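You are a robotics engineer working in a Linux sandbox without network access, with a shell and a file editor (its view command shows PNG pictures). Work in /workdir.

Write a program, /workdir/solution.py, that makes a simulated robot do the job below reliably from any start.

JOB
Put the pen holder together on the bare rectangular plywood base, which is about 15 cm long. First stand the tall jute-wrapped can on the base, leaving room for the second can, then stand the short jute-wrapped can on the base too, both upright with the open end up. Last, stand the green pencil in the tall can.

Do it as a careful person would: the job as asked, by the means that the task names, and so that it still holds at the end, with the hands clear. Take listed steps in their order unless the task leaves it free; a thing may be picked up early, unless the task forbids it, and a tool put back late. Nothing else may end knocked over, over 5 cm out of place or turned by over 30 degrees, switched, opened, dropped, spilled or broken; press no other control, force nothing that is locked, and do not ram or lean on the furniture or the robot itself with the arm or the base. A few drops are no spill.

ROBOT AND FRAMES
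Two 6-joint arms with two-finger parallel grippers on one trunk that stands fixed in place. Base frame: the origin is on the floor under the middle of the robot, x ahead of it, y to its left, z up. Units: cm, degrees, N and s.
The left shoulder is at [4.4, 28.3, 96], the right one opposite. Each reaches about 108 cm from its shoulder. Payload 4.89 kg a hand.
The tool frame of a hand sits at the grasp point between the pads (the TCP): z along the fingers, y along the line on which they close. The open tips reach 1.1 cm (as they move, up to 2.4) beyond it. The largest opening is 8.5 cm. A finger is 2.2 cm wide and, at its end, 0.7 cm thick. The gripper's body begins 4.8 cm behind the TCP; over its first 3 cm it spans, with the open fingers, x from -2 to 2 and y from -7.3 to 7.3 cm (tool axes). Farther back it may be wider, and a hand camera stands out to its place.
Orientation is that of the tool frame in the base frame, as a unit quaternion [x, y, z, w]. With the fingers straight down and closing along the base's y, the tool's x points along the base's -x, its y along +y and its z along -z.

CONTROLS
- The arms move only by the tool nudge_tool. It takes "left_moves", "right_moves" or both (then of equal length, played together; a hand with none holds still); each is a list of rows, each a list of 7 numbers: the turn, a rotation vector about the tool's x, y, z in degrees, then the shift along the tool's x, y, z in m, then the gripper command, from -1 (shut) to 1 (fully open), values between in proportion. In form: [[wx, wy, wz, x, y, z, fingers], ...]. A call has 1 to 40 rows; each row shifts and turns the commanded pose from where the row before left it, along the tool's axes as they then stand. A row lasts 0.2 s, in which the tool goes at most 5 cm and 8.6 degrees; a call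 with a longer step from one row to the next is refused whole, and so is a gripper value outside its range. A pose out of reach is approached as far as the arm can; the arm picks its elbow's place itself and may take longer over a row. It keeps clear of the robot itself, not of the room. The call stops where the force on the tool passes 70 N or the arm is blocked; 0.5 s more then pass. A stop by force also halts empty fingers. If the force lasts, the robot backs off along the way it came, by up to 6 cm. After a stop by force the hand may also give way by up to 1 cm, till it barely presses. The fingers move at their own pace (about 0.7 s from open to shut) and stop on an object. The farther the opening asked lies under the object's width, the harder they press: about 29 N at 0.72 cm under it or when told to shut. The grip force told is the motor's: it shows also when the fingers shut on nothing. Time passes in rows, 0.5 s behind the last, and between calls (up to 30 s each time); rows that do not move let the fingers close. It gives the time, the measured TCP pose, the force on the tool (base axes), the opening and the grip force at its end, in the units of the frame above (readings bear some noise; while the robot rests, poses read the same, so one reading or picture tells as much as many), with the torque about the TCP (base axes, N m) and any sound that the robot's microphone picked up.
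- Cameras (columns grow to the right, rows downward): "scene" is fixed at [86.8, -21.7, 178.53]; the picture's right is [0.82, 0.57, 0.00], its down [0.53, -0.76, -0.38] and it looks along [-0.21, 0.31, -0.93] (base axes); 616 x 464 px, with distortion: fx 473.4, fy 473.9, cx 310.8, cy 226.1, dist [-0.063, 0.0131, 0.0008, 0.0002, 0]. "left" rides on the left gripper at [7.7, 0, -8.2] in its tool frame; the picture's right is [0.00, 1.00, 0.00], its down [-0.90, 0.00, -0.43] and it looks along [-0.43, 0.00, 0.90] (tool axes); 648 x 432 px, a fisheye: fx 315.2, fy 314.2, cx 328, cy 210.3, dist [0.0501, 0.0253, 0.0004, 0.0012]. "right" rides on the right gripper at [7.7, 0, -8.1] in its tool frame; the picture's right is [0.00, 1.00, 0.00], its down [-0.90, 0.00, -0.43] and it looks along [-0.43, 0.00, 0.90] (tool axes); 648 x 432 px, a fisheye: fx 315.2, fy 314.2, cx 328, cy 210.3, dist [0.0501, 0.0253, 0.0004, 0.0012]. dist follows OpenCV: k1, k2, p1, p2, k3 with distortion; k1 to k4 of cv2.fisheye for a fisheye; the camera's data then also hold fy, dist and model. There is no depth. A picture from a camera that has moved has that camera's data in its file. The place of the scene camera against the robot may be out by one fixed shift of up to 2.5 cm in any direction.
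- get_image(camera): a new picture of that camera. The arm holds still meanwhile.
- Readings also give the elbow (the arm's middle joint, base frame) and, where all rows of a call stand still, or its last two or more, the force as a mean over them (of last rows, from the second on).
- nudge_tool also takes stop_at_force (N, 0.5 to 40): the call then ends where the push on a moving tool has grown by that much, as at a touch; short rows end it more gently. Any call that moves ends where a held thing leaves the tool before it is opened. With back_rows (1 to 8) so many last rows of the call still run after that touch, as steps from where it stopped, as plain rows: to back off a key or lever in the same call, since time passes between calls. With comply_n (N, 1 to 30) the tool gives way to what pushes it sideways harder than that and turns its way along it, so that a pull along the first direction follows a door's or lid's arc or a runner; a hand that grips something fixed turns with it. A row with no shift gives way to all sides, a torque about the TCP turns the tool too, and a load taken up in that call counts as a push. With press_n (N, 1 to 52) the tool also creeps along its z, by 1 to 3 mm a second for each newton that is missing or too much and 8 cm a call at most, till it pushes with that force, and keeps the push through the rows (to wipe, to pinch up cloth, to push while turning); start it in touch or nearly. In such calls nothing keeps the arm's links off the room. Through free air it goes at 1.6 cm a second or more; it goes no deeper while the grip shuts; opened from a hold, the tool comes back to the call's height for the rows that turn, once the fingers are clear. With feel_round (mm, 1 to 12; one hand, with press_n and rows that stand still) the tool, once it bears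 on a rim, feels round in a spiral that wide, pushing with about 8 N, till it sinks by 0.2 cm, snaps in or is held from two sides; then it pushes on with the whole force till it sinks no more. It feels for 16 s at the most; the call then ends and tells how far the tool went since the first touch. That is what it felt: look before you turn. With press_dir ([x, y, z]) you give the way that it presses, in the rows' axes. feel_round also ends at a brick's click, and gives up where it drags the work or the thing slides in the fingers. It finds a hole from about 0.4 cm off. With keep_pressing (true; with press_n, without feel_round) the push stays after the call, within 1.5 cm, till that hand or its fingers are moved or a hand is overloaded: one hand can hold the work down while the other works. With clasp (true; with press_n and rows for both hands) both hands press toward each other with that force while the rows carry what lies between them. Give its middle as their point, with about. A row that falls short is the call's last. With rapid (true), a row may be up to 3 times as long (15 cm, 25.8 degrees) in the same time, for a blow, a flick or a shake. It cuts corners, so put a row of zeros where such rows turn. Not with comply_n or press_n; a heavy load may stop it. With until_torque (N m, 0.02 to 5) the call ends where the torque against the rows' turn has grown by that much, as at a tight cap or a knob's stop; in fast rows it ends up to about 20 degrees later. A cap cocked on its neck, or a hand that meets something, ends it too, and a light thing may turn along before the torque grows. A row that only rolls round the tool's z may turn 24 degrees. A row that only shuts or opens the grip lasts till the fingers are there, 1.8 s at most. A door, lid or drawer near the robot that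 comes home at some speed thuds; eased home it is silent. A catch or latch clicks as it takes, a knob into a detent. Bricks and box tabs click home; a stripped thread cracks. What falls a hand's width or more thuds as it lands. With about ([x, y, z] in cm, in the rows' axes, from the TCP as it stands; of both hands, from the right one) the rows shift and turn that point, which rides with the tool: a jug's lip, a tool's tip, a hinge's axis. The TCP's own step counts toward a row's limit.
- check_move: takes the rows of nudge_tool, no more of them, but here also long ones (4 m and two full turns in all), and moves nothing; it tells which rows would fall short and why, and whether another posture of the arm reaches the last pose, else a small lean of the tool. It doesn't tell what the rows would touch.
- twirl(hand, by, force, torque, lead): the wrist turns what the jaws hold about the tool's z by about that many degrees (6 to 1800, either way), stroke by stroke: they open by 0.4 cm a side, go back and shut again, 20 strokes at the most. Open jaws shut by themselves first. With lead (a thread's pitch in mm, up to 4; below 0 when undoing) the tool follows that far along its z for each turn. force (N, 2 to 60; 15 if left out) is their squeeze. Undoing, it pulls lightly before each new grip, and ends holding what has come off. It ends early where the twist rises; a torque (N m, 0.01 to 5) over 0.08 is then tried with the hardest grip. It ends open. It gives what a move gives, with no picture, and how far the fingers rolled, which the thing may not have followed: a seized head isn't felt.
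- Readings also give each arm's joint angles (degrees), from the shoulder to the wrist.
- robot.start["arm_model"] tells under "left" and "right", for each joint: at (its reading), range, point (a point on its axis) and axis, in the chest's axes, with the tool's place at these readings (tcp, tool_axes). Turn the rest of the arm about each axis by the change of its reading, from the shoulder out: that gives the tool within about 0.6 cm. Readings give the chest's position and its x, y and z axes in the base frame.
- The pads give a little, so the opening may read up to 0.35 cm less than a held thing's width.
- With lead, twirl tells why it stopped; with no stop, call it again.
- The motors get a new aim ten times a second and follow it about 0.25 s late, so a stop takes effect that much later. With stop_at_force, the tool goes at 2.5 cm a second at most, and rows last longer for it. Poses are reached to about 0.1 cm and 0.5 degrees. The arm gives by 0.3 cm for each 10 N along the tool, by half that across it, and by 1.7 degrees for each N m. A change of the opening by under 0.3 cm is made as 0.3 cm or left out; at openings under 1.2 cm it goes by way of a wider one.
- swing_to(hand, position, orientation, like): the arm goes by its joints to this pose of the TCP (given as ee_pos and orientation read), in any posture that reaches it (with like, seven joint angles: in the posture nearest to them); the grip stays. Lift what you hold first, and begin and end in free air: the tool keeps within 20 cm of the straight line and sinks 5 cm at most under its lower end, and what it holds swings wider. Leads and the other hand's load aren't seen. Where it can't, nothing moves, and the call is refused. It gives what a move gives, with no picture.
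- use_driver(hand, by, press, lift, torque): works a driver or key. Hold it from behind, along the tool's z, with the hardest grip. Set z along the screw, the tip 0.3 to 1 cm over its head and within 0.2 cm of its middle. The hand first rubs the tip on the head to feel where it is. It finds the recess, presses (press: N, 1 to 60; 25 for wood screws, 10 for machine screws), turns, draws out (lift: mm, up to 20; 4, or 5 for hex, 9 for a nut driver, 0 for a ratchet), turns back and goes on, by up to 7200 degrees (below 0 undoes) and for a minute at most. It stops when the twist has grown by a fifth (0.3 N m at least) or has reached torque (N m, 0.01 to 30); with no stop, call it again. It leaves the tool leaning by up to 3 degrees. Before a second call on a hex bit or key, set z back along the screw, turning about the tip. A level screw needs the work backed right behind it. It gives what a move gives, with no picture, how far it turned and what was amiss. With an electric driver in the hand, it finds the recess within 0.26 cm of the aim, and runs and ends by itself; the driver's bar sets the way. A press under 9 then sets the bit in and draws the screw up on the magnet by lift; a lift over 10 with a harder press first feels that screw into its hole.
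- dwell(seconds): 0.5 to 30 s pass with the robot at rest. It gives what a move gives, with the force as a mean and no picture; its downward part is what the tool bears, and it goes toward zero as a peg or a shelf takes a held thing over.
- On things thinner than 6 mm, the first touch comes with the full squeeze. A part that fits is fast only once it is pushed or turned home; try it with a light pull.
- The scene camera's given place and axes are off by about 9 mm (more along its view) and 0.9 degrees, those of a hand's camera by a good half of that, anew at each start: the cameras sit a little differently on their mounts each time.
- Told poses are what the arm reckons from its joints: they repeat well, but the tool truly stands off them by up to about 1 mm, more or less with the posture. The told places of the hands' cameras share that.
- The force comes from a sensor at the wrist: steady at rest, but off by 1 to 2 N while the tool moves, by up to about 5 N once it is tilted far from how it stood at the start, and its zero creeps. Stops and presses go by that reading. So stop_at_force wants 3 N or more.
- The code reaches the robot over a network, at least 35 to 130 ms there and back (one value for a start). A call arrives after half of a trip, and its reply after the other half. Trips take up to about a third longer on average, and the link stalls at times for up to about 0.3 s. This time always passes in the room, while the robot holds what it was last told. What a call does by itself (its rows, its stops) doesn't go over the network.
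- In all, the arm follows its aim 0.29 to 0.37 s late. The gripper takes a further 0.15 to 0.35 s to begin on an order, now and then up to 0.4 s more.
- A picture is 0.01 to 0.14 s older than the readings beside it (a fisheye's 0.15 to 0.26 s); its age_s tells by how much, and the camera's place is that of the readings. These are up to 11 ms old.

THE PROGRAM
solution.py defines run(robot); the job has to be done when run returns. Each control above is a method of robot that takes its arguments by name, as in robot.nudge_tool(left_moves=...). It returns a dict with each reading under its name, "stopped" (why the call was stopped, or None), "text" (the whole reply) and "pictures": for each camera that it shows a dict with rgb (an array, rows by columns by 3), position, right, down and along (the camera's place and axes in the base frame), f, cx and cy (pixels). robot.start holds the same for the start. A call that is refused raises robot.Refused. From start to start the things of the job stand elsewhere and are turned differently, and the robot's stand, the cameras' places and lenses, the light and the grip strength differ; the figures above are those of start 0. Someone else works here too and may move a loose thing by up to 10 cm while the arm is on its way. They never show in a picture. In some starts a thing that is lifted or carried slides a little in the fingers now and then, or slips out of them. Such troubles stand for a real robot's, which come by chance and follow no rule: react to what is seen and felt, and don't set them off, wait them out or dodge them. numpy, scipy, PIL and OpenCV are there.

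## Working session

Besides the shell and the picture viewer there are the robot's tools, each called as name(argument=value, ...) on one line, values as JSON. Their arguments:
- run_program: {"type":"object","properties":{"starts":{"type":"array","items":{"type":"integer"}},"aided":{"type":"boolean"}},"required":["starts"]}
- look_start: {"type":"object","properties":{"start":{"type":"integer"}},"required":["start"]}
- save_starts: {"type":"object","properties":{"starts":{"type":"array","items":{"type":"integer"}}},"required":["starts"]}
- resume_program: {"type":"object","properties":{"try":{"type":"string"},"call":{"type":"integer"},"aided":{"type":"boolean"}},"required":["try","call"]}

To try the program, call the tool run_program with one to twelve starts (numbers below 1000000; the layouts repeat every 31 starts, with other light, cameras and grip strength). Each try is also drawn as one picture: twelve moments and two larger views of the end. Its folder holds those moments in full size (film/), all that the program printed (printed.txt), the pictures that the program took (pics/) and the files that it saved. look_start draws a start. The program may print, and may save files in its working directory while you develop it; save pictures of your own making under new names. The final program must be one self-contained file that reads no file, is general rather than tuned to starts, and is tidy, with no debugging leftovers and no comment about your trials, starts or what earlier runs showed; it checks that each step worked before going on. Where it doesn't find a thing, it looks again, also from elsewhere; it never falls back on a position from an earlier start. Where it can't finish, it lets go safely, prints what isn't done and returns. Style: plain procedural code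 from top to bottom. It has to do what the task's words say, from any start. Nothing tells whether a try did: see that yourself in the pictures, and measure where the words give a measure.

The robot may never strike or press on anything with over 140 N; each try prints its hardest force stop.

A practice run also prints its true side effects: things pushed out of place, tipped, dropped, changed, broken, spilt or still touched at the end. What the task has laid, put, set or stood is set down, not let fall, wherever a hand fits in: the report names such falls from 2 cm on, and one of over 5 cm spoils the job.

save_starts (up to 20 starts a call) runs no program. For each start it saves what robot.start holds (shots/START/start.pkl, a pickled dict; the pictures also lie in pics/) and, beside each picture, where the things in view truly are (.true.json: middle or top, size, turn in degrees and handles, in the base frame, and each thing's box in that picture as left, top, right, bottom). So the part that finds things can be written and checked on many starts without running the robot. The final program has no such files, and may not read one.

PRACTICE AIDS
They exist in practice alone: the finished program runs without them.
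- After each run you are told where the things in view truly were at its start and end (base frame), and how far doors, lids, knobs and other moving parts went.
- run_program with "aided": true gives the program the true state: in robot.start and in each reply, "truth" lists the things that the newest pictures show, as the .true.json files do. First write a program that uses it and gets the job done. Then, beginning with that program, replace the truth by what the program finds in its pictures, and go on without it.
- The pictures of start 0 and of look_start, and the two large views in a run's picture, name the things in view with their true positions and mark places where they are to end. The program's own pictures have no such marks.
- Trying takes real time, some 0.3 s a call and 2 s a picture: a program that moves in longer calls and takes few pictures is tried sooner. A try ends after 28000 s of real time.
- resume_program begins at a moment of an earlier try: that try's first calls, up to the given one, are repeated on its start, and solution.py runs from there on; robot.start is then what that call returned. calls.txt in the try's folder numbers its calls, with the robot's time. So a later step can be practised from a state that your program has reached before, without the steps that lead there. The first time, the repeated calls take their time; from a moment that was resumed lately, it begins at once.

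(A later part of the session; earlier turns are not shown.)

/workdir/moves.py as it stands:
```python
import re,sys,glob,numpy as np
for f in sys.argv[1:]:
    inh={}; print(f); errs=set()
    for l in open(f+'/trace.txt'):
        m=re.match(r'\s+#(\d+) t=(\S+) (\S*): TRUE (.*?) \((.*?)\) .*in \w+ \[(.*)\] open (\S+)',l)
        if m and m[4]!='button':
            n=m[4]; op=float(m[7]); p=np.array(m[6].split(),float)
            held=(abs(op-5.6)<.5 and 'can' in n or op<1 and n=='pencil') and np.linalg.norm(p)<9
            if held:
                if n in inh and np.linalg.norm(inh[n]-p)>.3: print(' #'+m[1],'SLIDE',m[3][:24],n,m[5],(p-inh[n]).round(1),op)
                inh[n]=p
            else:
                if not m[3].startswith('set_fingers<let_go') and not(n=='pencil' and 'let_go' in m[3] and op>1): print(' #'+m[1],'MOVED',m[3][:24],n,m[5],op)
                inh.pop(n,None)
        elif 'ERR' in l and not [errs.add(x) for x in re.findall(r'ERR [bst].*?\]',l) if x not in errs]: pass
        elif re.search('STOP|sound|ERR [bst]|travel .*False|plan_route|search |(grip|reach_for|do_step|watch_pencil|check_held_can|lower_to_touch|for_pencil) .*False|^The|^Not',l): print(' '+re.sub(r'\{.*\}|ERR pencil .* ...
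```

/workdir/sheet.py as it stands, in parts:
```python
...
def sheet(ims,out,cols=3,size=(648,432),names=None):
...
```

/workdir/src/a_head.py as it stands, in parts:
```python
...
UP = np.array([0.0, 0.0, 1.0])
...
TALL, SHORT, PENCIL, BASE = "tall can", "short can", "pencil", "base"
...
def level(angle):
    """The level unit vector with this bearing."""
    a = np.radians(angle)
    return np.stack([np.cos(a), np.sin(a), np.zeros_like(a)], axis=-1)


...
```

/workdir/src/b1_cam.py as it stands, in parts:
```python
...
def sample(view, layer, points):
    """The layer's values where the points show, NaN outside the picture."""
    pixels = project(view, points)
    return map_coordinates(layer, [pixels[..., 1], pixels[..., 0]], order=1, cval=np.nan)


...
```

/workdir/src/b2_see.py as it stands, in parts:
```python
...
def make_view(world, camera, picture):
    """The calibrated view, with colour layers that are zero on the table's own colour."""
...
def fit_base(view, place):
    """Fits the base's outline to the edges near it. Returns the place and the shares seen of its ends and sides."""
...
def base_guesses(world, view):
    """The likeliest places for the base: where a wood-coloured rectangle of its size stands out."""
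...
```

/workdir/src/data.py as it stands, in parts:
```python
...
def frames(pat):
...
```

run_program(starts=[0,1,2,3,9,13,14,17], aided=true)

```text
start 0: the program ran to its end; ended at 242 s after 168 calls; force stops 0; side effects: none; picture: runs/006_start0/film.png
truly, at the start (base frame, cm): tall jute-wrapped can middle [99.3, 15.5, 83.8], turned 171.0 degrees; plywood base middle [92.6, 3.2, 78.3], turned -174.0 degrees; short jute-wrapped can middle [93.2, -7.4, 81.5], turned 21.0 degrees; pencil middle [81.0, 19.1, 78.4], turned 58.0 degrees
truly, at the end (base frame, cm): tall jute-wrapped can middle [95.9, 3.9, 84.4], turned 172.0 degrees; plywood base middle [92.6, 3.2, 78.3], turned -174.0 degrees; short jute-wrapped can middle [89.4, 3.0, 82.1], turned 29.0 degrees; pencil middle [94.6, 2.6, 88.1], turned -153.0 degrees
truly, parts that move: glue gun trigger turns from 0 (shut) to 24 (open) degrees: -0 at the start, -0 to -0 on the way, -0 at the end
cpu 14.6

start 1: the program ran to its end; ended at 213 s after 161 calls; force stops 0; side effects: none; picture: runs/006_start1/film.png
truly, at the start (base frame, cm): tall jute-wrapped can middle [98.7, 2.4, 83.8], turned -135.0 degrees; plywood base middle [84.0, 3.0, 78.3], turned 77.0 degrees; short jute-wrapped can middle [80.1, -26.0, 81.5], turned 89.0 degrees; pencil middle [83.6, -9.8, 78.4], turned -177.0 degrees
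truly, at the end (base frame, cm): tall jute-wrapped can middle [83.5, 0.0, 84.4], turned -143.0 degrees; plywood base middle [84.0, 3.0, 78.3], turned 77.0 degrees; short jute-wrapped can middle [85.0, 6.3, 82.1], turned 67.0 degrees; pencil middle [82.7, -1.5, 88.1], turned -104.0 degrees
truly, parts that move: glue gun trigger turns from 0 (shut) to 24 (open) degrees: -0 at the start, -0 to -0 on the way, -0 at the end; loaded hot glue stick slides from 0 (shut) to 46 (open) mm: 0 at the start, 0 to 0 on the way, 0 at the end
cpu 14.7

start 2: the program ran to its end; ended at 206 s after 136 calls; force stops 0; side effects: none; picture: runs/006_start2/film.png
truly, at the start (base frame, cm): tall jute-wrapped can middle [104.0, 11.3, 83.8], turned -165.0 degrees; plywood base middle [97.0, -13.1, 78.3], turned -70.0 degrees; short jute-wrapped can middle [72.1, -9.8, 81.5], turned 100.0 degrees; pencil middle [66.1, 13.9, 78.4], turned -97.0 degrees
truly, at the end (base frame, cm): tall jute-wrapped can middle [95.8, -9.6, 84.4], turned -173.0 degrees; plywood base middle [97.0, -13.1, 78.3], turned -70.0 degrees; short jute-wrapped can middle [98.0, -16.0, 82.1], turned 107.0 degrees; pencil middle [97.5, -9.4, 88.1], turned 7.0 degrees
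truly, parts that move: glue gun trigger turns from 0 (shut) to 24 (open) degrees: -0 at the start, -0 to -0 on the way, -0 at the end; loaded hot glue stick slides from 0 (shut) to 46 (open) mm: 0 at the start, 0 to 0 on the way, 0 at the end
cpu 12.7

start 3: the program ran to its end; ended at 245 s after 164 calls; force stops 0; side effects: none; picture: runs/006_start3/film.png
truly, at the start (base frame, cm): tall jute-wrapped can middle [73.7, 0.8, 83.8], turned -92.0 degrees; plywood base middle [83.8, -9.9, 78.3], turned -157.0 degrees; short jute-wrapped can middle [108.8, -21.5, 81.5], turned 140.0 degrees; pencil middle [77.3, 21.0, 78.4], turned -111.0 degrees
truly, at the end (base frame, cm): tall jute-wrapped can middle [87.0, -8.6, 84.4], turned -92.0 degrees; plywood base middle [83.8, -9.9, 78.3], turned -157.0 degrees; short jute-wrapped can middle [80.9, -11.2, 82.1], turned 155.0 degrees; pencil middle [88.7, -8.6, 88.1], turned 0.0 degrees
truly, parts that move: glue gun trigger turns from 0 (shut) to 24 (open) degrees: -0 at the start, -0 to -0 on the way, -0 at the end; loaded hot glue stick slides from 0 (shut) to 46 (open) mm: 0 at the start, 0 to 0 on the way, 0 at the end
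cpu 15.2

start 9: the program ran to its end; ended at 252 s after 172 calls; force stops 0; side effects: none; picture: runs/006_start9/film.png
truly, at the start (base frame, cm): tall jute-wrapped can middle [71.9, 34.8, 83.8], turned -11.0 degrees; plywood base middle [105.5, 12.9, 78.3], turned 37.0 degrees; short jute-wrapped can middle [88.4, -18.9, 81.5], turned -74.0 degrees; pencil middle [73.6, 4.8, 78.4], turned 119.0 degrees
truly, at the end (base frame, cm): tall jute-wrapped can middle [108.3, 15.1, 84.4], turned -8.0 degrees; plywood base middle [105.5, 12.9, 78.3], turned 37.0 degrees; short jute-wrapped can middle [103.2, 11.1, 82.1], turned -52.0 degrees; pencil middle [107.0, 16.1, 88.1], turned -26.0 degrees
truly, parts that move: glue gun trigger turns from 0 (shut) to 24 (open) degrees: -0 at the start, -0 to -0 on the way, -0 at the end; loaded hot glue stick slides from 0 (shut) to 46 (open) mm: 0 at the start, 0 to 0 on the way, 0 at the end
cpu 14.7

start 13: the program ran to its end; ended at 64 s after 43 calls; force stops 0; side effects: none; picture: runs/006_start13/film.png
truly, at the start (base frame, cm): tall jute-wrapped can middle [77.9, 30.5, 83.8], turned -141.0 degrees; plywood base middle [90.0, -7.8, 78.3], turned 100.0 degrees; short jute-wrapped can middle [90.5, -33.7, 81.5], turned 7.0 degrees; pencil middle [77.8, 16.0, 78.4], turned -100.0 degrees
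truly, at the end (base frame, cm): tall jute-wrapped can middle [77.9, 30.5, 83.8], turned -141.0 degrees; plywood base middle [90.0, -7.8, 78.3], turned 100.0 degrees; short jute-wrapped can middle [90.5, -33.7, 81.5], turned 7.0 degrees; pencil middle [77.8, 16.0, 78.4], turned -100.0 degrees
truly, parts that move: glue gun trigger turns from 0 (shut) to 24 (open) degrees: -0 at the start, -0 to -0 on the way, -0 at the end; loaded hot glue stick slides from 0 (shut) to 46 (open) mm: 0 at the start, 0 to 0 on the way, 0 at the end
cpu 7.3

start 14: the program ran to its end; ended at 166 s after 152 calls; force stops 0; side effects: none; picture: runs/006_start14/film.png
truly, at the start (base frame, cm): tall jute-wrapped can middle [71.4, 18.3, 83.8], turned 110.0 degrees; plywood base middle [98.4, 14.3, 78.3], turned -40.0 degrees; short jute-wrapped can middle [103.1, -10.6, 81.5], turned 166.0 degrees; pencil middle [78.3, 2.1, 78.4], turned 116.0 degrees
truly, at the end (base frame, cm): tall jute-wrapped can middle [101.0, 12.3, 84.4], turned 110.0 degrees; plywood base middle [98.4, 14.3, 78.3], turned -40.0 degrees; short jute-wrapped can middle [111.8, -8.5, 81.5], turned 166.0 degrees; pencil middle [78.3, 2.1, 78.4], turned 116.0 degrees
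truly, parts that move: glue gun trigger turns from 0 (shut) to 24 (open) degrees: -0 at the start, -0 to -0 on the way, -0 at the end; loaded hot glue stick slides from 0 (shut) to 46 (open) mm: 0 at the start, 0 to 0 on the way, 0 at the end
cpu 17.7

start 17: the program ran to its end; ended at 274 s after 327 calls; force stops 0; side effects: none; picture: runs/006_start17/film.png
truly, at the start (base frame, cm): tall jute-wrapped can middle [83.9, 18.2, 83.8], turned -171.0 degrees; plywood base middle [94.8, -6.0, 78.3], turned 8.0 degrees; short jute-wrapped can middle [66.8, -27.4, 81.5], turned 96.0 degrees; pencil middle [69.8, 1.1, 78.4], turned -91.0 degrees
truly, at the end (base frame, cm): tall jute-wrapped can middle [98.1, -5.3, 84.4], turned -169.0 degrees; plywood base middle [94.8, -6.0, 78.3], turned 8.0 degrees; short jute-wrapped can middle [66.8, -27.4, 81.5], turned 96.0 degrees; pencil middle [69.8, 1.1, 78.4], turned -91.0 degrees
cpu 55.3
```

```bash
cd /workdir; python moves.py runs/006_*
```

```text
runs/006_start0
 #92 SLIDE move<carry_can<do_step<g short can [87.4, 0.7, 83.1], 29.0, 4 [-0.5 -0.   0. ] 5.59
 #140 search (pencil) -> True
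runs/006_start1
 #130 reach_for (pencil [ 77.71 -10.18  80.68 183.09 -25.  ]) -> False
 #136 look (left) ->   ERR base [0.25 0.27 0.25]
runs/006_start13
 #42 search (base) -> False
 The base cannot be found.
 Not in place: tall can, short can, pencil
runs/006_start14
 #76 MOVED move<travel<g<reach_for< short can [110.2, -8.9, 81.5], 166.0, 0 8.53
 #77 MOVED settle<look<g<is_still_t short can [111.8, -8.5, 81.5], 166.0, 0 8.53
 #78 reach_for (short can [103.02 -10.62  82.3   30.    35.  ]) -> False
 #85 search (short can) -> True
 #92 search (short can) -> True
 #99 search (short can) -> True
 #106 search (short can) -> True
 #113 search (short can) -> True
 #120 search (short can) -> True
 #127 search (short can) -> True
 #134 search (short can) -> True
 #141 search (short can) -> True
 #148 search (short can) -> True
 #151 do_step (short can 0.45) -> False
 Not in place: short can, pencil
runs/006_start17
 #24 look (scene left) ->    ERR short can [-0.   -0.32 -0.03]
 #67 plan_route (left [ 63.46 -29.1   91.27  22.5   35.  ]) -> None
 #67 travel (left [ 63.46 -29.1   91.27  22.5   35.  ]) -> False
 #67 reach_for (short can [ 66.8  -27.72  82.27  22.5   35.  ]) -> False
 #70 plan_route (left [ 63.46 -29.1   91.27  22.5   35.  ]) -> None
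 #70 travel (left [ 63.46 -29.1   91.27  22.5   35.  ]) -> False
 #70 reach_for (short can [ 66.8  -27.72  82.27  22.5   35.  ]) -> False
 #73 plan_route (left [ 63.46 -29.1   91.27  22.5   35.  ]) -> None
 #73 travel (left [ 63.46 -29.1   91.27  22.5   35.  ]) -> False
 #73 reach_for (short can [ 66.8  -27.72  82.27  22.5   35.  ]) -> False
 #76 plan_route (left [ 63.46 -29.1   91.27  22.5   35.  ]) -> None
 #76 travel (left [ 63.46 -29.1   91.27  22.5   35.  ]) -> False
 #76 reach_for (short can [ 66.8  -27.72  82.27  22.5   35.  ]) -> False
 #79 plan_route (left [ 63.46 -29.1   91.27  22.5   35.  ]) -> None
 #79 travel (left [ 63.46 -29.1   91.27  22.5   35.  ]) -> False
 #79 reach_for (short can [ 66.8  -27.72  82.27  22.5   35.  ]) -> False
 #82 plan_route (left [ 63.46 -29.1   91.27  22.5   35.  ]) -> None
 #82 travel (left [ 63.46 -29.1   91.27  22.5   35.  ]) -> False
 #82 reach_for (short can [ 66.8  -27.72  82.27  22.5   35.  ]) -> False
 #89 search (short can) -> True
 #93 plan_route (left [ 63.46 -29.1   91.27  22.5   35.  ]) -> None
 #93 travel (left [ 63.46 -29.1   91.27  22.5   35.  ]) -> False
 #93 reach_for (short can [ 66.8  -27.72  82.27  22.5   35.  ]) -> False
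 #96 plan_route (left [ 63.46 -29.1   91.27  22.5   35.  ]) -> None
 #96 travel (left [ 63.46 -29.1   91.27  22.5   35.  ]) -> False
 #96 reach_for (short can [ 66.8  -27.72  82.27  22.5   35.  ]) -> False
 #99 plan_route (left [ 63.46 -29.1   91.27  22.5   35.  ]) -> None
 #99 travel (left [ 63.46 -29.1   91.27  22.5   35.  ]) -> False
 #99 reach_for (short can [ 66.8  -27.72  82.27  22.5   35.  ]) -> False
 #102 plan_route (left [ 63.46 -29.1   91.27  22.5   35.  ]) -> None
 #102 travel (left [ 63.46 -29.1   91.27  22.5   35.  ]) -> False
 #102 reach_for (short can [ 66.8  -27.72  82.27  22.5   35.  ]) -> False
 #105 plan_route (left [ 63.46 -29.1   91.27  22.5   35.  ]) -> None
 #105 travel (left [ 63.46 -29.1   91.27  22.5   35.  ]) -> False
 #105 reach_for (short can [ 66.8  -27.72  82.27  22.5   35.  ]) -> False
 #108 plan_route (left [ 63.46 -29.1   91.27  22.5   35.  ]) -> None
 #108 travel (left [ 63.46 -29.1   91.27  22.5   35.  ]) -> False
 #108 reach_for (short can [ 66.8  -27.72  82.27  22.5   35.  ]) -> False
 #115 search (short can) -> True
 #119 plan_route (left [ 63.46 -29.1   91.27  22.5   35.  ]) -> None
 #119 travel (left [ 63.46 -29.1   91.27  22.5   35.  ]) -> False
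 #119 reach_for (short can [ 66.8  -27.72  82.27  22.5   35.  ]) -> False
 #122 plan_route (left [ 63.46 -29.1   91.27  22.5   35.  ]) -> None
 #122 travel (left [ 63.46 -29.1   91.27  22.5   35.  ]) -> False
 #122 reach_for (short can [ 66.8  -27.72  82.27  22.5   35.  ]) -> False
 #125 plan_route (left [ 63.46 -29.1   91.27  22.5   35.  ]) -> None
 #125 travel (left [ 63.46 -29.1   91.27  22.5   35.  ]) -> False
 #125 reach_for (short can [ 66.8  -27.72  82.27  22.5   35.  ]) -> False
 #128 plan_route (left [ 63.46 -29.1   91.27  22.5   35.  ]) -> None
 #128 travel (left [ 63.46 -29.1   91.27  22.5   35.  ]) -> False
 #128 reach_for (short can [ 66.8  -27.72  82.27  22.5   35.  ]) -> False
 #131 plan_route (left [ 63.46 -29.1   91.27  22.5   35.  ]) -> None
 #131 travel (left [ 63.46 -29.1   91.27  22.5   35.  ]) -> False
 #131 reach_for (short can [ 66.8  -27.72  82.27  22.5   35.  ]) -> False
 #134 plan_route (left [ 63.46 -29.1   91.27  22.5   35.  ]) -> None
 #134 travel (left [ 63.46 -29.1   91.27  22.5   35.  ]) -> False
 #134 reach_for (short can [ 66.8  -27.72  82.27  22.5   35.  ]) -> False
 #141 search (short can) -> True
 #145 plan_route (left [ 63.46 -29.1   91.27  22.5   35.  ]) -> None
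 #145 travel (left [ 63.46 -29.1   91.27  22.5   35.  ]) -> False
 #145 reach_for (short can [ 66.8  -27.72  82.27  22.5   35.  ]) -> False
 #148 plan_route (left [ 63.46 -29.1   91.27  22.5   35.  ]) -> None
 #148 travel (left [ 63.46 -29.1   91.27  22.5   35.  ]) -> False
 #148 reach_for (short can [ 66.8  -27.72  82.27  22.5   35.  ]) -> False
 #151 plan_route (left [ 63.46 -29.1   91.27  22.5   35.  ]) -> None
 #151 travel (left [ 63.46 -29.1   91.27  22.5   35.  ]) -> False
 #151 reach_for (short can [ 66.8  -27.72  82.27  22.5   35.  ]) -> False
 #154 plan_route (left [ 63.46 -29.1   91.27  22.5   35.  ]) -> None
 #154 travel (left [ 63.46 -29.1   91.27  22.5   35.  ]) -> False
 #154 reach_for (short can [ 66.8  -27.72  82.27  22.5   35.  ]) -> False
 #157 plan_route (left [ 63.46 -29.1   91.27  22.5   35.  ]) -> None
 #157 travel (left [ 63.46 -29.1   91.27  22.5   35.  ]) -> False
 #157 reach_for (short can [ 66.8  -27.72  82.27  22.5   35.  ]) -> False
 #160 plan_route (left [ 63.46 -29.1   91.27  22.5   35.  ]) -> None
 #160 travel (left [ 63.46 -29.1   91.27  22.5   35.  ]) -> False
 #160 reach_for (short can [ 66.8  -27.72  82.27  22.5   35.  ]) -> False
 #167 search (short can) -> True
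 #171 plan_route (left [ 63.46 -29.1   91.27  22.5   35.  ]) -> None
 #171 travel (left [ 63.46 -29.1   91.27  22.5   35.  ]) -> False
 #171 reach_for (short can [ 66.8  -27.72  82.27  22.5   35.  ]) -> False
 #174 plan_route (left [ 63.46 -29.1   91.27  22.5   35.  ]) -> None
 #174 travel (left [ 63.46 -29.1   91.27  22.5   35.  ]) -> False
 #174 reach_for (short can [ 66.8  -27.72  82.27  22.5   35.  ]) -> False
 #177 plan_route (left [ 63.46 -29.1   91.27  22.5   35.  ]) -> None
 #177 travel (left [ 63.46 -29.1   91.27  22.5   35.  ]) -> False
 #177 reach_for (short can [ 66.8  -27.72  82.27  22.5   35.  ]) -> False
 #180 plan_route (left [ 63.46 -29.1   91.27  22.5   35.  ]) -> None
 #180 travel (left [ 63.46 -29.1   91.27  22.5   35.  ]) -> False
 #180 reach_for (short can [ 66.8  -27.72  82.27  22.5   35.  ]) -> False
 #183 plan_route (left [ 63.46 -29.1   91.27  22.5   35.  ]) -> None
 #183 travel (left [ 63.46 -29.1   91.27  22.5   35.  ]) -> False
 #183 reach_for (short can [ 66.8  -27.72  82.27  22.5   35.  ]) -> False
 #186 plan_route (left [ 63.46 -29.1   91.27  22.5   35.  ]) -> None
 #186 travel (left [ 63.46 -29.1   91.27  22.5   35.  ]) -> False
 #186 reach_for (short can [ 66.8  -27.72  82.27  22.5   35.  ]) -> False
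 #193 search (short can) -> True
 #197 plan_route (left [ 63.46 -29.1   91.27  22.5   35.  ]) -> None
 #197 travel (left [ 63.46 -29.1   91.27  22.5   35.  ]) -> False
 #197 reach_for (short can [ 66.8  -27.72  82.27  22.5   35.  ]) -> False
 #200 plan_route (left [ 63.46 -29.1   91.27  22.5   35.  ]) -> None
 #200 travel (left [ 63.46 -29.1   91.27  22.5   35.  ]) -> False
 #200 reach_for (short can [ 66.8  -27.72  82.27  22.5   35.  ]) -> False
 #203 plan_route (left [ 63.46 -29.1   91.27  22.5   35.  ]) -> None
 #203 travel (left [ 63.46 -29.1   91.27  22.5   35.  ]) -> False
 #203 reach_for (short can [ 66.8  -27.72  82.27  22.5   35.  ]) -> False
 #206 plan_route (left [ 63.46 -29.1   91.27  22.5   35.  ]) -> None
 #206 travel (left [ 63.46 -29.1   91.27  22.5   35.  ]) -> False
 #206 reach_for (short can [ 66.8  -27.72  82.27  22.5   35.  ]) -> False
 #209 plan_route (left [ 63.46 -29.1   91.27  22.5   35.  ]) -> None
 #209 travel (left [ 63.46 -29.1   91.27  22.5   35.  ]) -> False
 #209 reach_for (short can [ 66.8  -27.72  82.27  22.5   35.  ]) -> False
 #212 plan_route (left [ 63.46 -29.1   91.27  22.5   35.  ]) -> None
 #212 travel (left [ 63.46 -29.1   91.27  22.5   35.  ]) -> False
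 #212 reach_for (short can [ 66.8  -27.72  82.27  22.5   35.  ]) -> False
 #219 search (short can) -> True
 #223 plan_route (left [ 63.46 -29.1   91.27  22.5   35.  ]) -> None
 #223 travel (left [ 63.46 -29.1   91.27  22.5   35.  ]) -> False
 #223 reach_for (short can [ 66.8  -27.72  82.27  22.5   35.  ]) -> False
 #226 plan_route (left [ 63.46 -29.1   91.27  22.5   35.  ]) -> None
 #226 travel (left [ 63.46 -29.1   91.27  22.5   35.  ]) -> False
 #226 reach_for (short can [ 66.8  -27.72  82.27  22.5   35.  ]) -> False
 #229 plan_route (left [ 63.46 -29.1   91.27  22.5   35.  ]) -> None
 #229 travel (left [ 63.46 -29.1   91.27  22.5   35.  ]) -> False
 #229 reach_for (short can [ 66.8  -27.72  82.27  22.5   35.  ]) -> False
 #232 plan_route (left [ 63.46 -29.1   91.27  22.5   35.  ]) -> None
 #232 travel (left [ 63.46 -29.1   91.27  22.5   35.  ]) -> False
 #232 reach_for (short can [ 66.8  -27.72  82.27  22.5   35.  ]) -> False
 #235 plan_route (left [ 63.46 -29.1   91.27  22.5   35.  ]) -> None
 #235 travel (left [ 63.46 -29.1   91.27  22.5   35.  ]) -> False
 #235 reach_for (short can [ 66.8  -27.72  82.27  22.5   35.  ]) -> False
 #238 plan_route (left [ 63.46 -29.1   91.27  22.5   35.  ]) -> None
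 #238 travel (left [ 63.46 -29.1   91.27  22.5   35.  ]) -> False
 #238 reach_for (short can [ 66.8  -27.72  82.27  22.5   35.  ]) -> False
 #245 search (short can) -> True
 #249 plan_route (left [ 63.46 -29.1   91.27  22.5   35.  ]) -> None
 #249 travel (left [ 63.46 -29.1   91.27  22.5   35.  ]) -> False
 #249 reach_for (short can [ 66.8  -27.72  82.27  22.5   35.  ]) -> False
 #252 plan_route (left [ 63.46 -29.1   91.27  22.5   35.  ]) -> None
 #252 travel (left [ 63.46 -29.1   91.27  22.5   35.  ]) -> False
 #252 reach_for (short can [ 66.8  -27.72  82.27  22.5   35.  ]) -> False
 #255 plan_route (left [ 63.46 -29.1   91.27  22.5   35.  ]) -> None
 #255 travel (left [ 63.46 -29.1   91.27  22.5   35.  ]) -> False
 #255 reach_for (short can [ 66.8  -27.72  82.27  22.5   35.  ]) -> False
 #258 plan_route (left [ 63.46 -29.1   91.27  22.5   35.  ]) -> None
 #258 travel (left [ 63.46 -29.1   91.27  22.5   35.  ]) -> False
 #258 reach_for (short can [ 66.8  -27.72  82.27  22.5   35.  ]) -> False
 #261 plan_route (left [ 63.46 -29.1   91.27  22.5   35.  ]) -> None
 #261 travel (left [ 63.46 -29.1   91.27  22.5   35.  ]) -> False
 #261 reach_for (short can [ 66.8  -27.72  82.27  22.5   35.  ]) -> False
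 #264 plan_route (left [ 63.46 -29.1   91.27  22.5   35.  ]) -> None
 #264 travel (left [ 63.46 -29.1   91.27  22.5   35.  ]) -> False
 #264 reach_for (short can [ 66.8  -27.72  82.27  22.5   35.  ]) -> False
 #271 search (short can) -> True
 #275 plan_route (left [ 63.46 -29.1   91.27  22.5   35.  ]) -> None
 #275 travel (left [ 63.46 -29.1   91.27  22.5   35.  ]) -> False
 #275 reach_for (short can [ 66.8  -27.72  82.27  22.5   35.  ]) -> False
 #278 plan_route (left [ 63.46 -29.1   91.27  22.5   35.  ]) -> None
 #278 travel (left [ 63.46 -29.1   91.27  22.5   35.  ]) -> False
 #278 reach_for (short can [ 66.8  -27.72  82.27  22.5   35.  ]) -> False
 #281 plan_route (left [ 63.46 -29.1   91.27  22.5   35.  ]) -> None
 #281 travel (left [ 63.46 -29.1   91.27  22.5   35.  ]) -> False
 #281 reach_for (short can [ 66.8  -27.72  82.27  22.5   35.  ]) -> False
 #284 plan_route (left [ 63.46 -29.1   91.27  22.5   35.  ]) -> None
 #284 travel (left [ 63.46 -29.1   91.27  22.5   35.  ]) -> False
 #284 reach_for (short can [ 66.8  -27.72  82.27  22.5   35.  ]) -> False
 #287 plan_route (left [ 63.46 -29.1   91.27  22.5   35.  ]) -> None
 #287 travel (left [ 63.46 -29.1   91.27  22.5   35.  ]) -> False
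 #287 reach_for (short can [ 66.8  -27.72  82.27  22.5   35.  ]) -> False
 #290 plan_route (left [ 63.46 -29.1   91.27  22.5   35.  ]) -> None
 #290 travel (left [ 63.46 -29.1   91.27  22.5   35.  ]) -> False
 #290 reach_for (short can [ 66.8  -27.72  82.27  22.5   35.  ]) -> False
 #297 search (short can) -> True
 #301 plan_route (left [ 63.46 -29.1   91.27  22.5   35.  ]) -> None
 #301 travel (left [ 63.46 -29.1   91.27  22.5   35.  ]) -> False
 #301 reach_for (short can [ 66.8  -27.72  82.27  22.5   35.  ]) -> False
 #304 plan_route (left [ 63.46 -29.1   91.27  22.5   35.  ]) -> None
 #304 travel (left [ 63.46 -29.1   91.27  22.5   35.  ]) -> False
 #304 reach_for (short can [ 66.8  -27.72  82.27  22.5   35.  ]) -> False
 #307 plan_route (left [ 63.46 -29.1   91.27  22.5   35.  ]) -> None
 #307 travel (left [ 63.46 -29.1   91.27  22.5   35.  ]) -> False
 #307 reach_for (short can [ 66.8  -27.72  82.27  22.5   35.  ]) -> False
 #310 plan_route (left [ 63.46 -29.1   91.27  22.5   35.  ]) -> None
 #310 travel (left [ 63.46 -29.1   91.27  22.5   35.  ]) -> False
 #310 reach_for (short can [ 66.8  -27.72  82.27  22.5   35.  ]) -> False
 #313 plan_route (left [ 63.46 -29.1   91.27  22.5   35.  ]) -> None
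 #313 travel (left [ 63.46 -29.1   91.27  22.5   35.  ]) -> False
 #313 reach_for (short can [ 66.8  -27.72  82.27  22.5   35.  ]) -> False
 #316 plan_route (left [ 63.46 -29.1   91.27  22.5   35.  ]) -> None
 #316 travel (left [ 63.46 -29.1   91.27  22.5   35.  ]) -> False
 #316 reach_for (short can [ 66.8  -27.72  82.27  22.5   35.  ]) -> False
 #323 search (short can) -> True
 #326 do_step (short can 0.45) -> False
 Not in place: short can, pencil
runs/006_start2
runs/006_start3
runs/006_start9
 #41 SLIDE move<carry_can<do_step<g tall can [92.4, 23.7, 85.4], -8.0, 0 [-0.5  0.  -0. ] 5.62
 #95 SLIDE move<carry_can<do_step<g short can [99.1, 3.5, 83.4], -58.0, 1 [-0.2  0.  -0.3] 5.55
 #123 search (pencil) -> True
 #137 SLIDE move<grip<g<pick<do_step pencil [73.7, 4.6, 78.6], 120.0, 22 [0.8 0.2 1.6] 0.65
 #138 STOP move<travel<g<carry_pencil<do_step<g<do_job stopped in row 2 (left hand): the held thing left the tool; the commanded po
 #138 SLIDE move<travel<g<carry_penc pencil [73.6, 4.5, 78.4], 120.0, 0 [0.1 0.8 0.6] 0.0
 #138 travel (left [106.73  16.91 106.67 315.    71.68]) -> False
 #156 SLIDE set_fingers<grip<g<pick< pencil [73.6, 4.5, 78.4], 118.0, 12 [-0.7 -0.9 -2.2] 0.68
```

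```bash
cd /workdir; cat > mv.sh <<'E'
for d in "$@"; do python /workdir/moves.py $d | awk '{k=$0; sub(/#[0-9]+/,"",k); if(!(k in s)){s[k]=1; print}}' | head -${N:-12}; done
E
cd src; cat > t8.py <<'E'
for f in 'a_head b1_cam b2_see c_plan d_job data'.split(): exec(open(f'/workdir/src/{f}.py').read())
ims=[]
for name,w,e,c,v,T in frames('006_start13'):
    if 0<e['n']<34:
        world=dict(w,places={},held=None)
        v=make_view(world,c,e['pictures'][c])
        t=T[BASE]; p=(np.array(t['centre'])+.3*UP,level(float(t['yaw'])))
        print(e['n'],c,fit_base(v,p),len(base_guesses(world,v)))
        x,y=np.meshgrid(np.arange(-12,12,.06),np.arange(-8,8,.06)); g=p[0]+x[...,None]*p[1]+y[...,None]*np.cross(UP,p[1])
        a=np.stack([np.nan_to_num(sample(v,v['rgb'][...,i].astype(float),g)) for i in (2,1,0)],-1).astype(np.uint8)
        ims+=[a,np.clip(np.nan_to_num(sample(v,v['warm'],g))*400+60,0,255).astype(np.uint8)]
sheet(ims[:16],'/workdir/pics/s.jpg',cols=4,size=(400,267))
E
python t8.py; head -1 ../runs/006_start13/trace.txt
```

```text
1 scene ((array([90.33, -7.55, 78.6 ]), array([-0.19,  0.98,  0.  ])), np.float64(0.6), np.float64(0.5)) 4
4 right ((array([89.9 , -7.71, 78.6 ]), array([-0.17,  0.99,  0.  ])), np.float64(0.4666666666666667), np.float64(0.3888888888888889)) 4
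7 left ((array([89.52, -7.86, 78.6 ]), array([-0.1,  1. ,  0. ])), np.float64(0.6666666666666666), np.float64(0.18518518518518517)) 4
11 right ((array([89.89, -7.51, 78.6 ]), array([-0.16,  0.99,  0.  ])), np.float64(0.4666666666666667), np.float64(0.2962962962962963)) 4
14 right ((array([90.01, -7.73, 78.6 ]), array([-0.19,  0.98,  0.  ])), np.float64(0.6333333333333333), np.float64(0.1111111111111111)) 4
18 left ((array([89.97, -7.65, 78.6 ]), array([-0.18,  0.98,  0.  ])), np.float64(0.5), np.float64(0.3333333333333333)) 4
21 left ((array([90.21, -7.74, 78.6 ]), array([-0.18,  0.98,  0.  ])), np.float64(0.7666666666666667), np.float64(0.2037037037037037)) 4
24 scene ((array([90.3 , -7.51, 78.6 ]), array([-0.2 ,  0.98,  0.  ])), np.float64(0.5), np.float64(0.5185185185185185)) 4
25 left ((array([89.85, -7.9 , 78.6 ]), array([-0.17,  0.99,  0.  ])), np.float64(0.5), np.float64(0.1111111111111111)) 4
28 scene ((array([90.28, -7.67, 78.6 ]), array([-0.18,  0.98,  0.  ])), np.float64(0.36666666666666664), np.float64(0.5185185185185185)) 4
29 left ((array([89.91, -7.81, 78.6 ]), array([-0.17,  0.99,  0.  ])), np.float64(0.7333333333333333), np.float64(0.5925925925925926)) 4
32 scene ((array([90.26, -7.57, 78.6 ]), array([-0.21,  0.98,  0.  ])), np.float64(0.5666666666666667), np.float64(0.5185185185185185)) 4
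33 left ((array([89.88, -7.78, 78.6 ]), array([-0.17,  0.99,  0.  ])), np.float64(0.6333333333333333), np.float64(0.5)) 4
#21 survey (81) -> True table 78.07 214 clutter 306 ((pencil ([77.75 15.48 78.45] [-0.18 -0.98  0.  ])) (tall can ([78.   30.42 83.92] [0. 0. 1.])) (short can ([ 90.39 -33.79  81.57] [0. 0. 1.])))
```

View /workdir/pics/s.jpg

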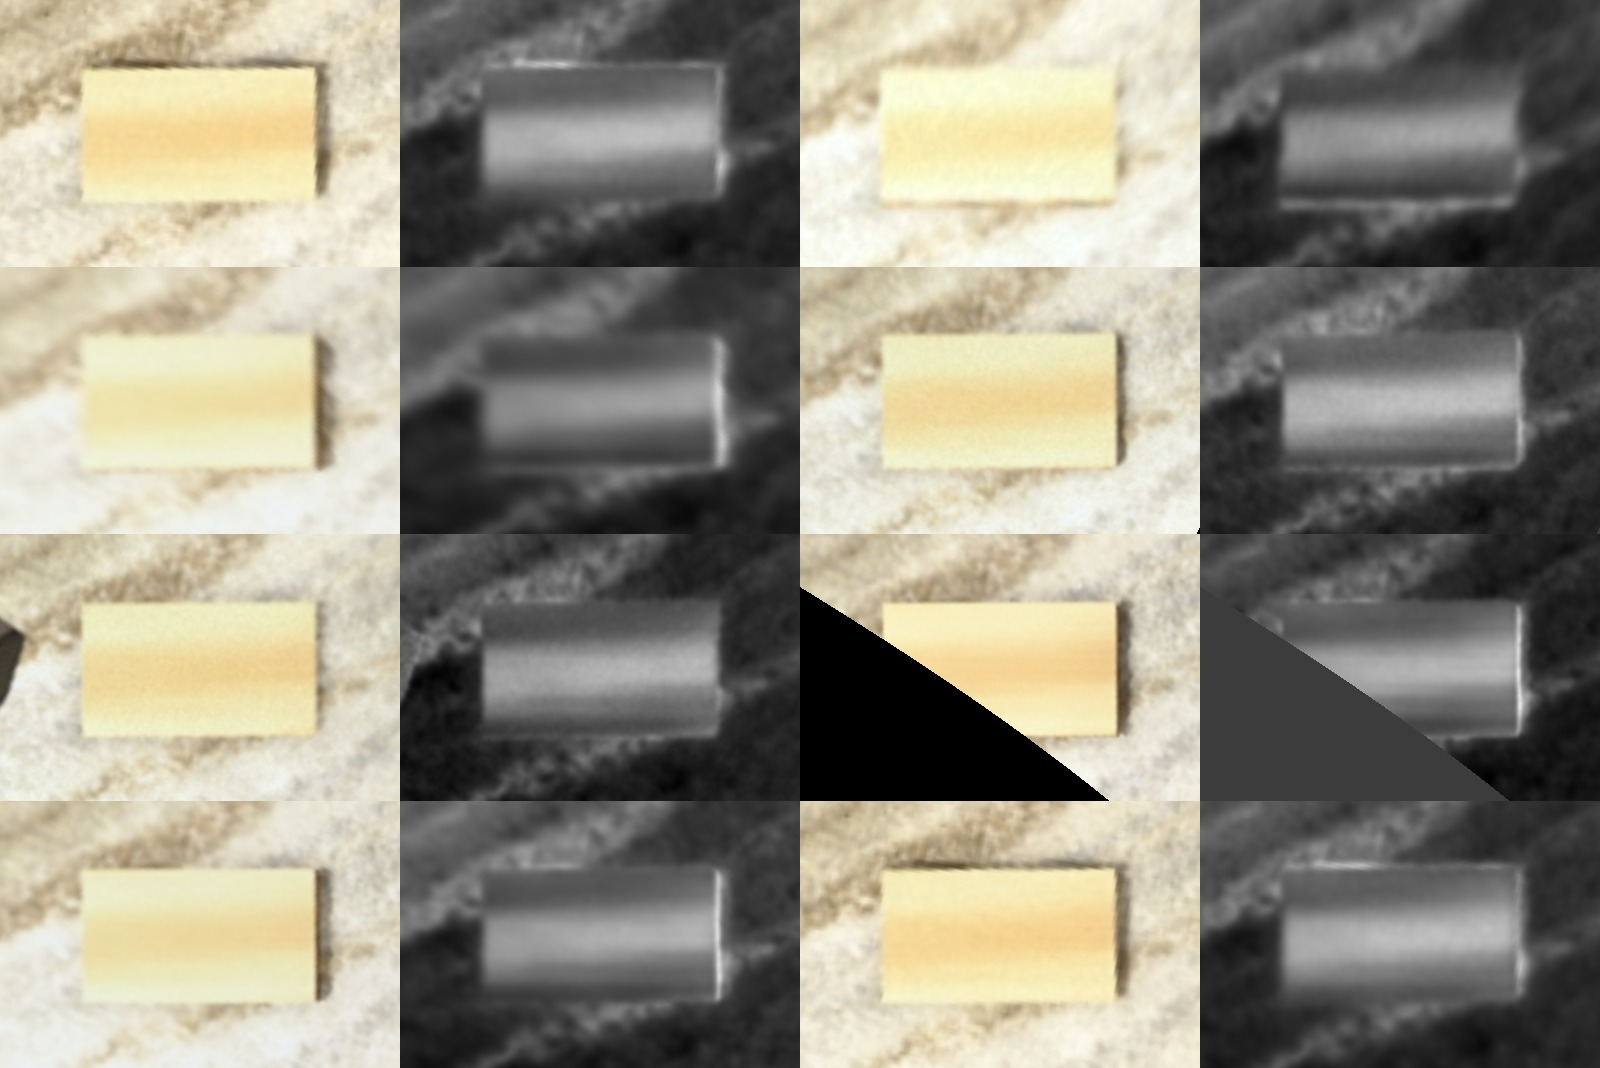

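```bash
cd /workdir/src; nproc; cat > t10.py <<'E'
for f in 'a_head b1_cam b2_see c_plan d_job data'.split(): exec(open(f'/workdir/src/{f}.py').read())
X=[];Y=[];G=[];names=[]
x,y=np.meshgrid(np.arange(-10,10,.4),np.arange(-7,7,.4)); b=np.maximum(abs(x)-7,abs(y)-4)
for name,w,e,c,v,T in frames('00[346]_*'):
    if not 0<e['n']<22 or BASE not in T: continue
    v=make_view(w,c,e['pictures'][c]); t=T[BASE]; p=(np.array(t['centre'])+.3*UP,level(float(t['yaw'])))
    g=p[0]+x[...,None]*p[1]+y[...,None]*np.cross(UP,p[1])
    F=np.stack([sample(v,v[k],g) for k in ('light','warm','red')],-1)
    ok=np.isfinite(F).all(-1)&(F[...,0]>-.8)&(F[...,1]<.7)&((b<-.3)|(b>.8))
    if name not in names: names.append(name)
    X.append(F[ok]);Y.append(b[ok]<0);G.append(np.full(ok.sum(),names.index(name)))
X=np.vstack(X);Y=np.hstack(Y);G=np.hstack(G)
A=np.c_[X,np.ones(len(X))];wv=np.zeros(4)
for i in range(12):
    p=1/(1+np.exp(-A@wv)); wv+=np.linalg.solve((A.T*(p*(1-p)))@A,A.T@(Y-p))
print(wv,np.mean((p>.5)==Y),max(np.mean((X[:,1]>t)==Y) for t in np.arange(.05,.3,.01)))
s=X@wv[:3]/wv[1]
for i,n in enumerate(names[:18]): print(n,np.percentile(s[(G==i)&Y],[15,50,90]),np.percentile(s[(G==i)&~Y],[10,50,90]),np.median(X[(G==i)&Y],0))
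E
python t10.py; cd ..; grep -n "plan_transfer" runs/006_start14/trace.txt | sed -n 7,10p | cut -c1-200; sed -n '/^#133/,/^#141/p' runs/006_start9/trace.txt | cut -c1-220
```

```text
2
[  8.99  66.72 -95.31  -5.79] 0.9921060464585262 0.9558778557477849
003_start0 [0.14 0.17 0.2 ] [-0.04 -0.01  0.02] [0.07 0.29 0.09]
003_start1 [0.14 0.16 0.2 ] [-0.04 -0.01  0.01] [0.12 0.32 0.12]
003_start14 [0.16 0.18 0.22] [-0.02  0.01  0.05] [0.13 0.33 0.12]
003_start16 [0.14 0.17 0.21] [-0.03  0.    0.03] [0.08 0.24 0.06]
003_start2 [0.16 0.19 0.22] [-0.03 -0.    0.05] [0.05 0.35 0.12]
003_start9 [0.14 0.17 0.2 ] [-0.01  0.01  0.04] [0.07 0.27 0.09]
004_start10 [0.14 0.16 0.19] [-0.04 -0.02  0.02] [0.13 0.29 0.1 ]
004_start11 [0.15 0.17 0.2 ] [-0.04 -0.    0.03] [0.1 0.3 0.1]
004_start12 [0.17 0.2  0.24] [-0.02  0.02  0.07] [0.07 0.34 0.11]
004_start13 [0.1  0.15 0.19] [-0.03  0.    0.04] [0.1  0.15 0.02]
004_start15 [0.17 0.19 0.23] [-0.02  0.01  0.04] [0.11 0.25 0.05]
004_start17 [0.13 0.16 0.19] [-0.04 -0.    0.02] [0.13 0.3  0.11]
004_start3 [0.16 0.18 0.2 ] [-0.02  0.01  0.04] [0.19 0.29 0.1 ]
004_start4 [0.15 0.18 0.21] [-0.03 -0.    0.03] [0.08 0.35 0.13]
004_start5 [0.15 0.17 0.19] [-0.02  0.    0.03] [0.13 0.29 0.1 ]
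004_start6 [0.15 0.17 0.21] [-0.03  0.01  0.04] [0.15 0.27 0.08]
004_start7 [0.15 0.17 0.2 ] [-0.02  0.01  0.04] [0.14 0.27 0.08]
004_start8 [0.16 0.18 0.21] [-0.01  0.02  0.05] [0.12 0.32 0.11]
9:#24 plan_transfer  -> (0.00 [ 71.26  18.34  87.   315.    35.     0.     5.     0.  ] [100.9  12.2  87.6 315.   35.    0.    5.    0. ] None) 
59:#74 plan_transfer  -> (12.15 [103.02 -10.62  82.3   30.    35.     1.     5.     0.15] [ 84.6  -18.81  82.3   30.    35.     1.     5.     0.  ] ([ 84.6  -18.81  81.5 ] [0. 0. 1.])) 
65:#81 plan_transfer  -> (inf None None None) 
69:#88 plan_transfer  -> (inf None None None) 
#133 look (left) -> {'pencil'}  ERR pencil [-0.25  0.44 -0.07]
#133 reach_for (pencil [ 75.65   1.16  80.66 299.42 -18.  ]) -> True 
#134 lower_to_touch (left [ 75.65   1.16  80.66 299.42 -18.  ] 0.80) -> True 
  #136 t=185.1 set_fingers<grip<g<pick<do_step<g<do_job: TRUE pencil ([73.7, 4.9, 78.4], 118.0, 14) [77.9, 78.9] in left [-3.37 -0.1   3.65] open 0.68
  #137 t=186.7 move<grip<g<pick<do_step<g<do_job: TRUE pencil ([73.7, 4.6, 78.6], 120.0, 22) [77.9, 79.3] in left [-2.61  0.05  5.2 ] open 0.65
#137 grip (pencil [ 75.65   1.16  80.66 299.42 -18.  ]) -> True ([-3.79  0.    3.86] [ 0.95  0.   -0.31])
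  #138 STOP move<travel<g<carry_pencil<do_step<g<do_job stopped in row 2 (left hand): the held thing left the tool; the commanded pose is now the measured one
  #138 t=187.4 move<travel<g<carry_pencil<do_step<g<do_job: TRUE pencil ([73.6, 4.5, 78.4], 120.0, 0) [78.0, 78.8] in left [-2.53  0.86  5.76] open 0.0
#138 travel (left [106.73  16.91 106.67 315.    71.68]) -> False 
#141 let_go (pencil) -> None 
```

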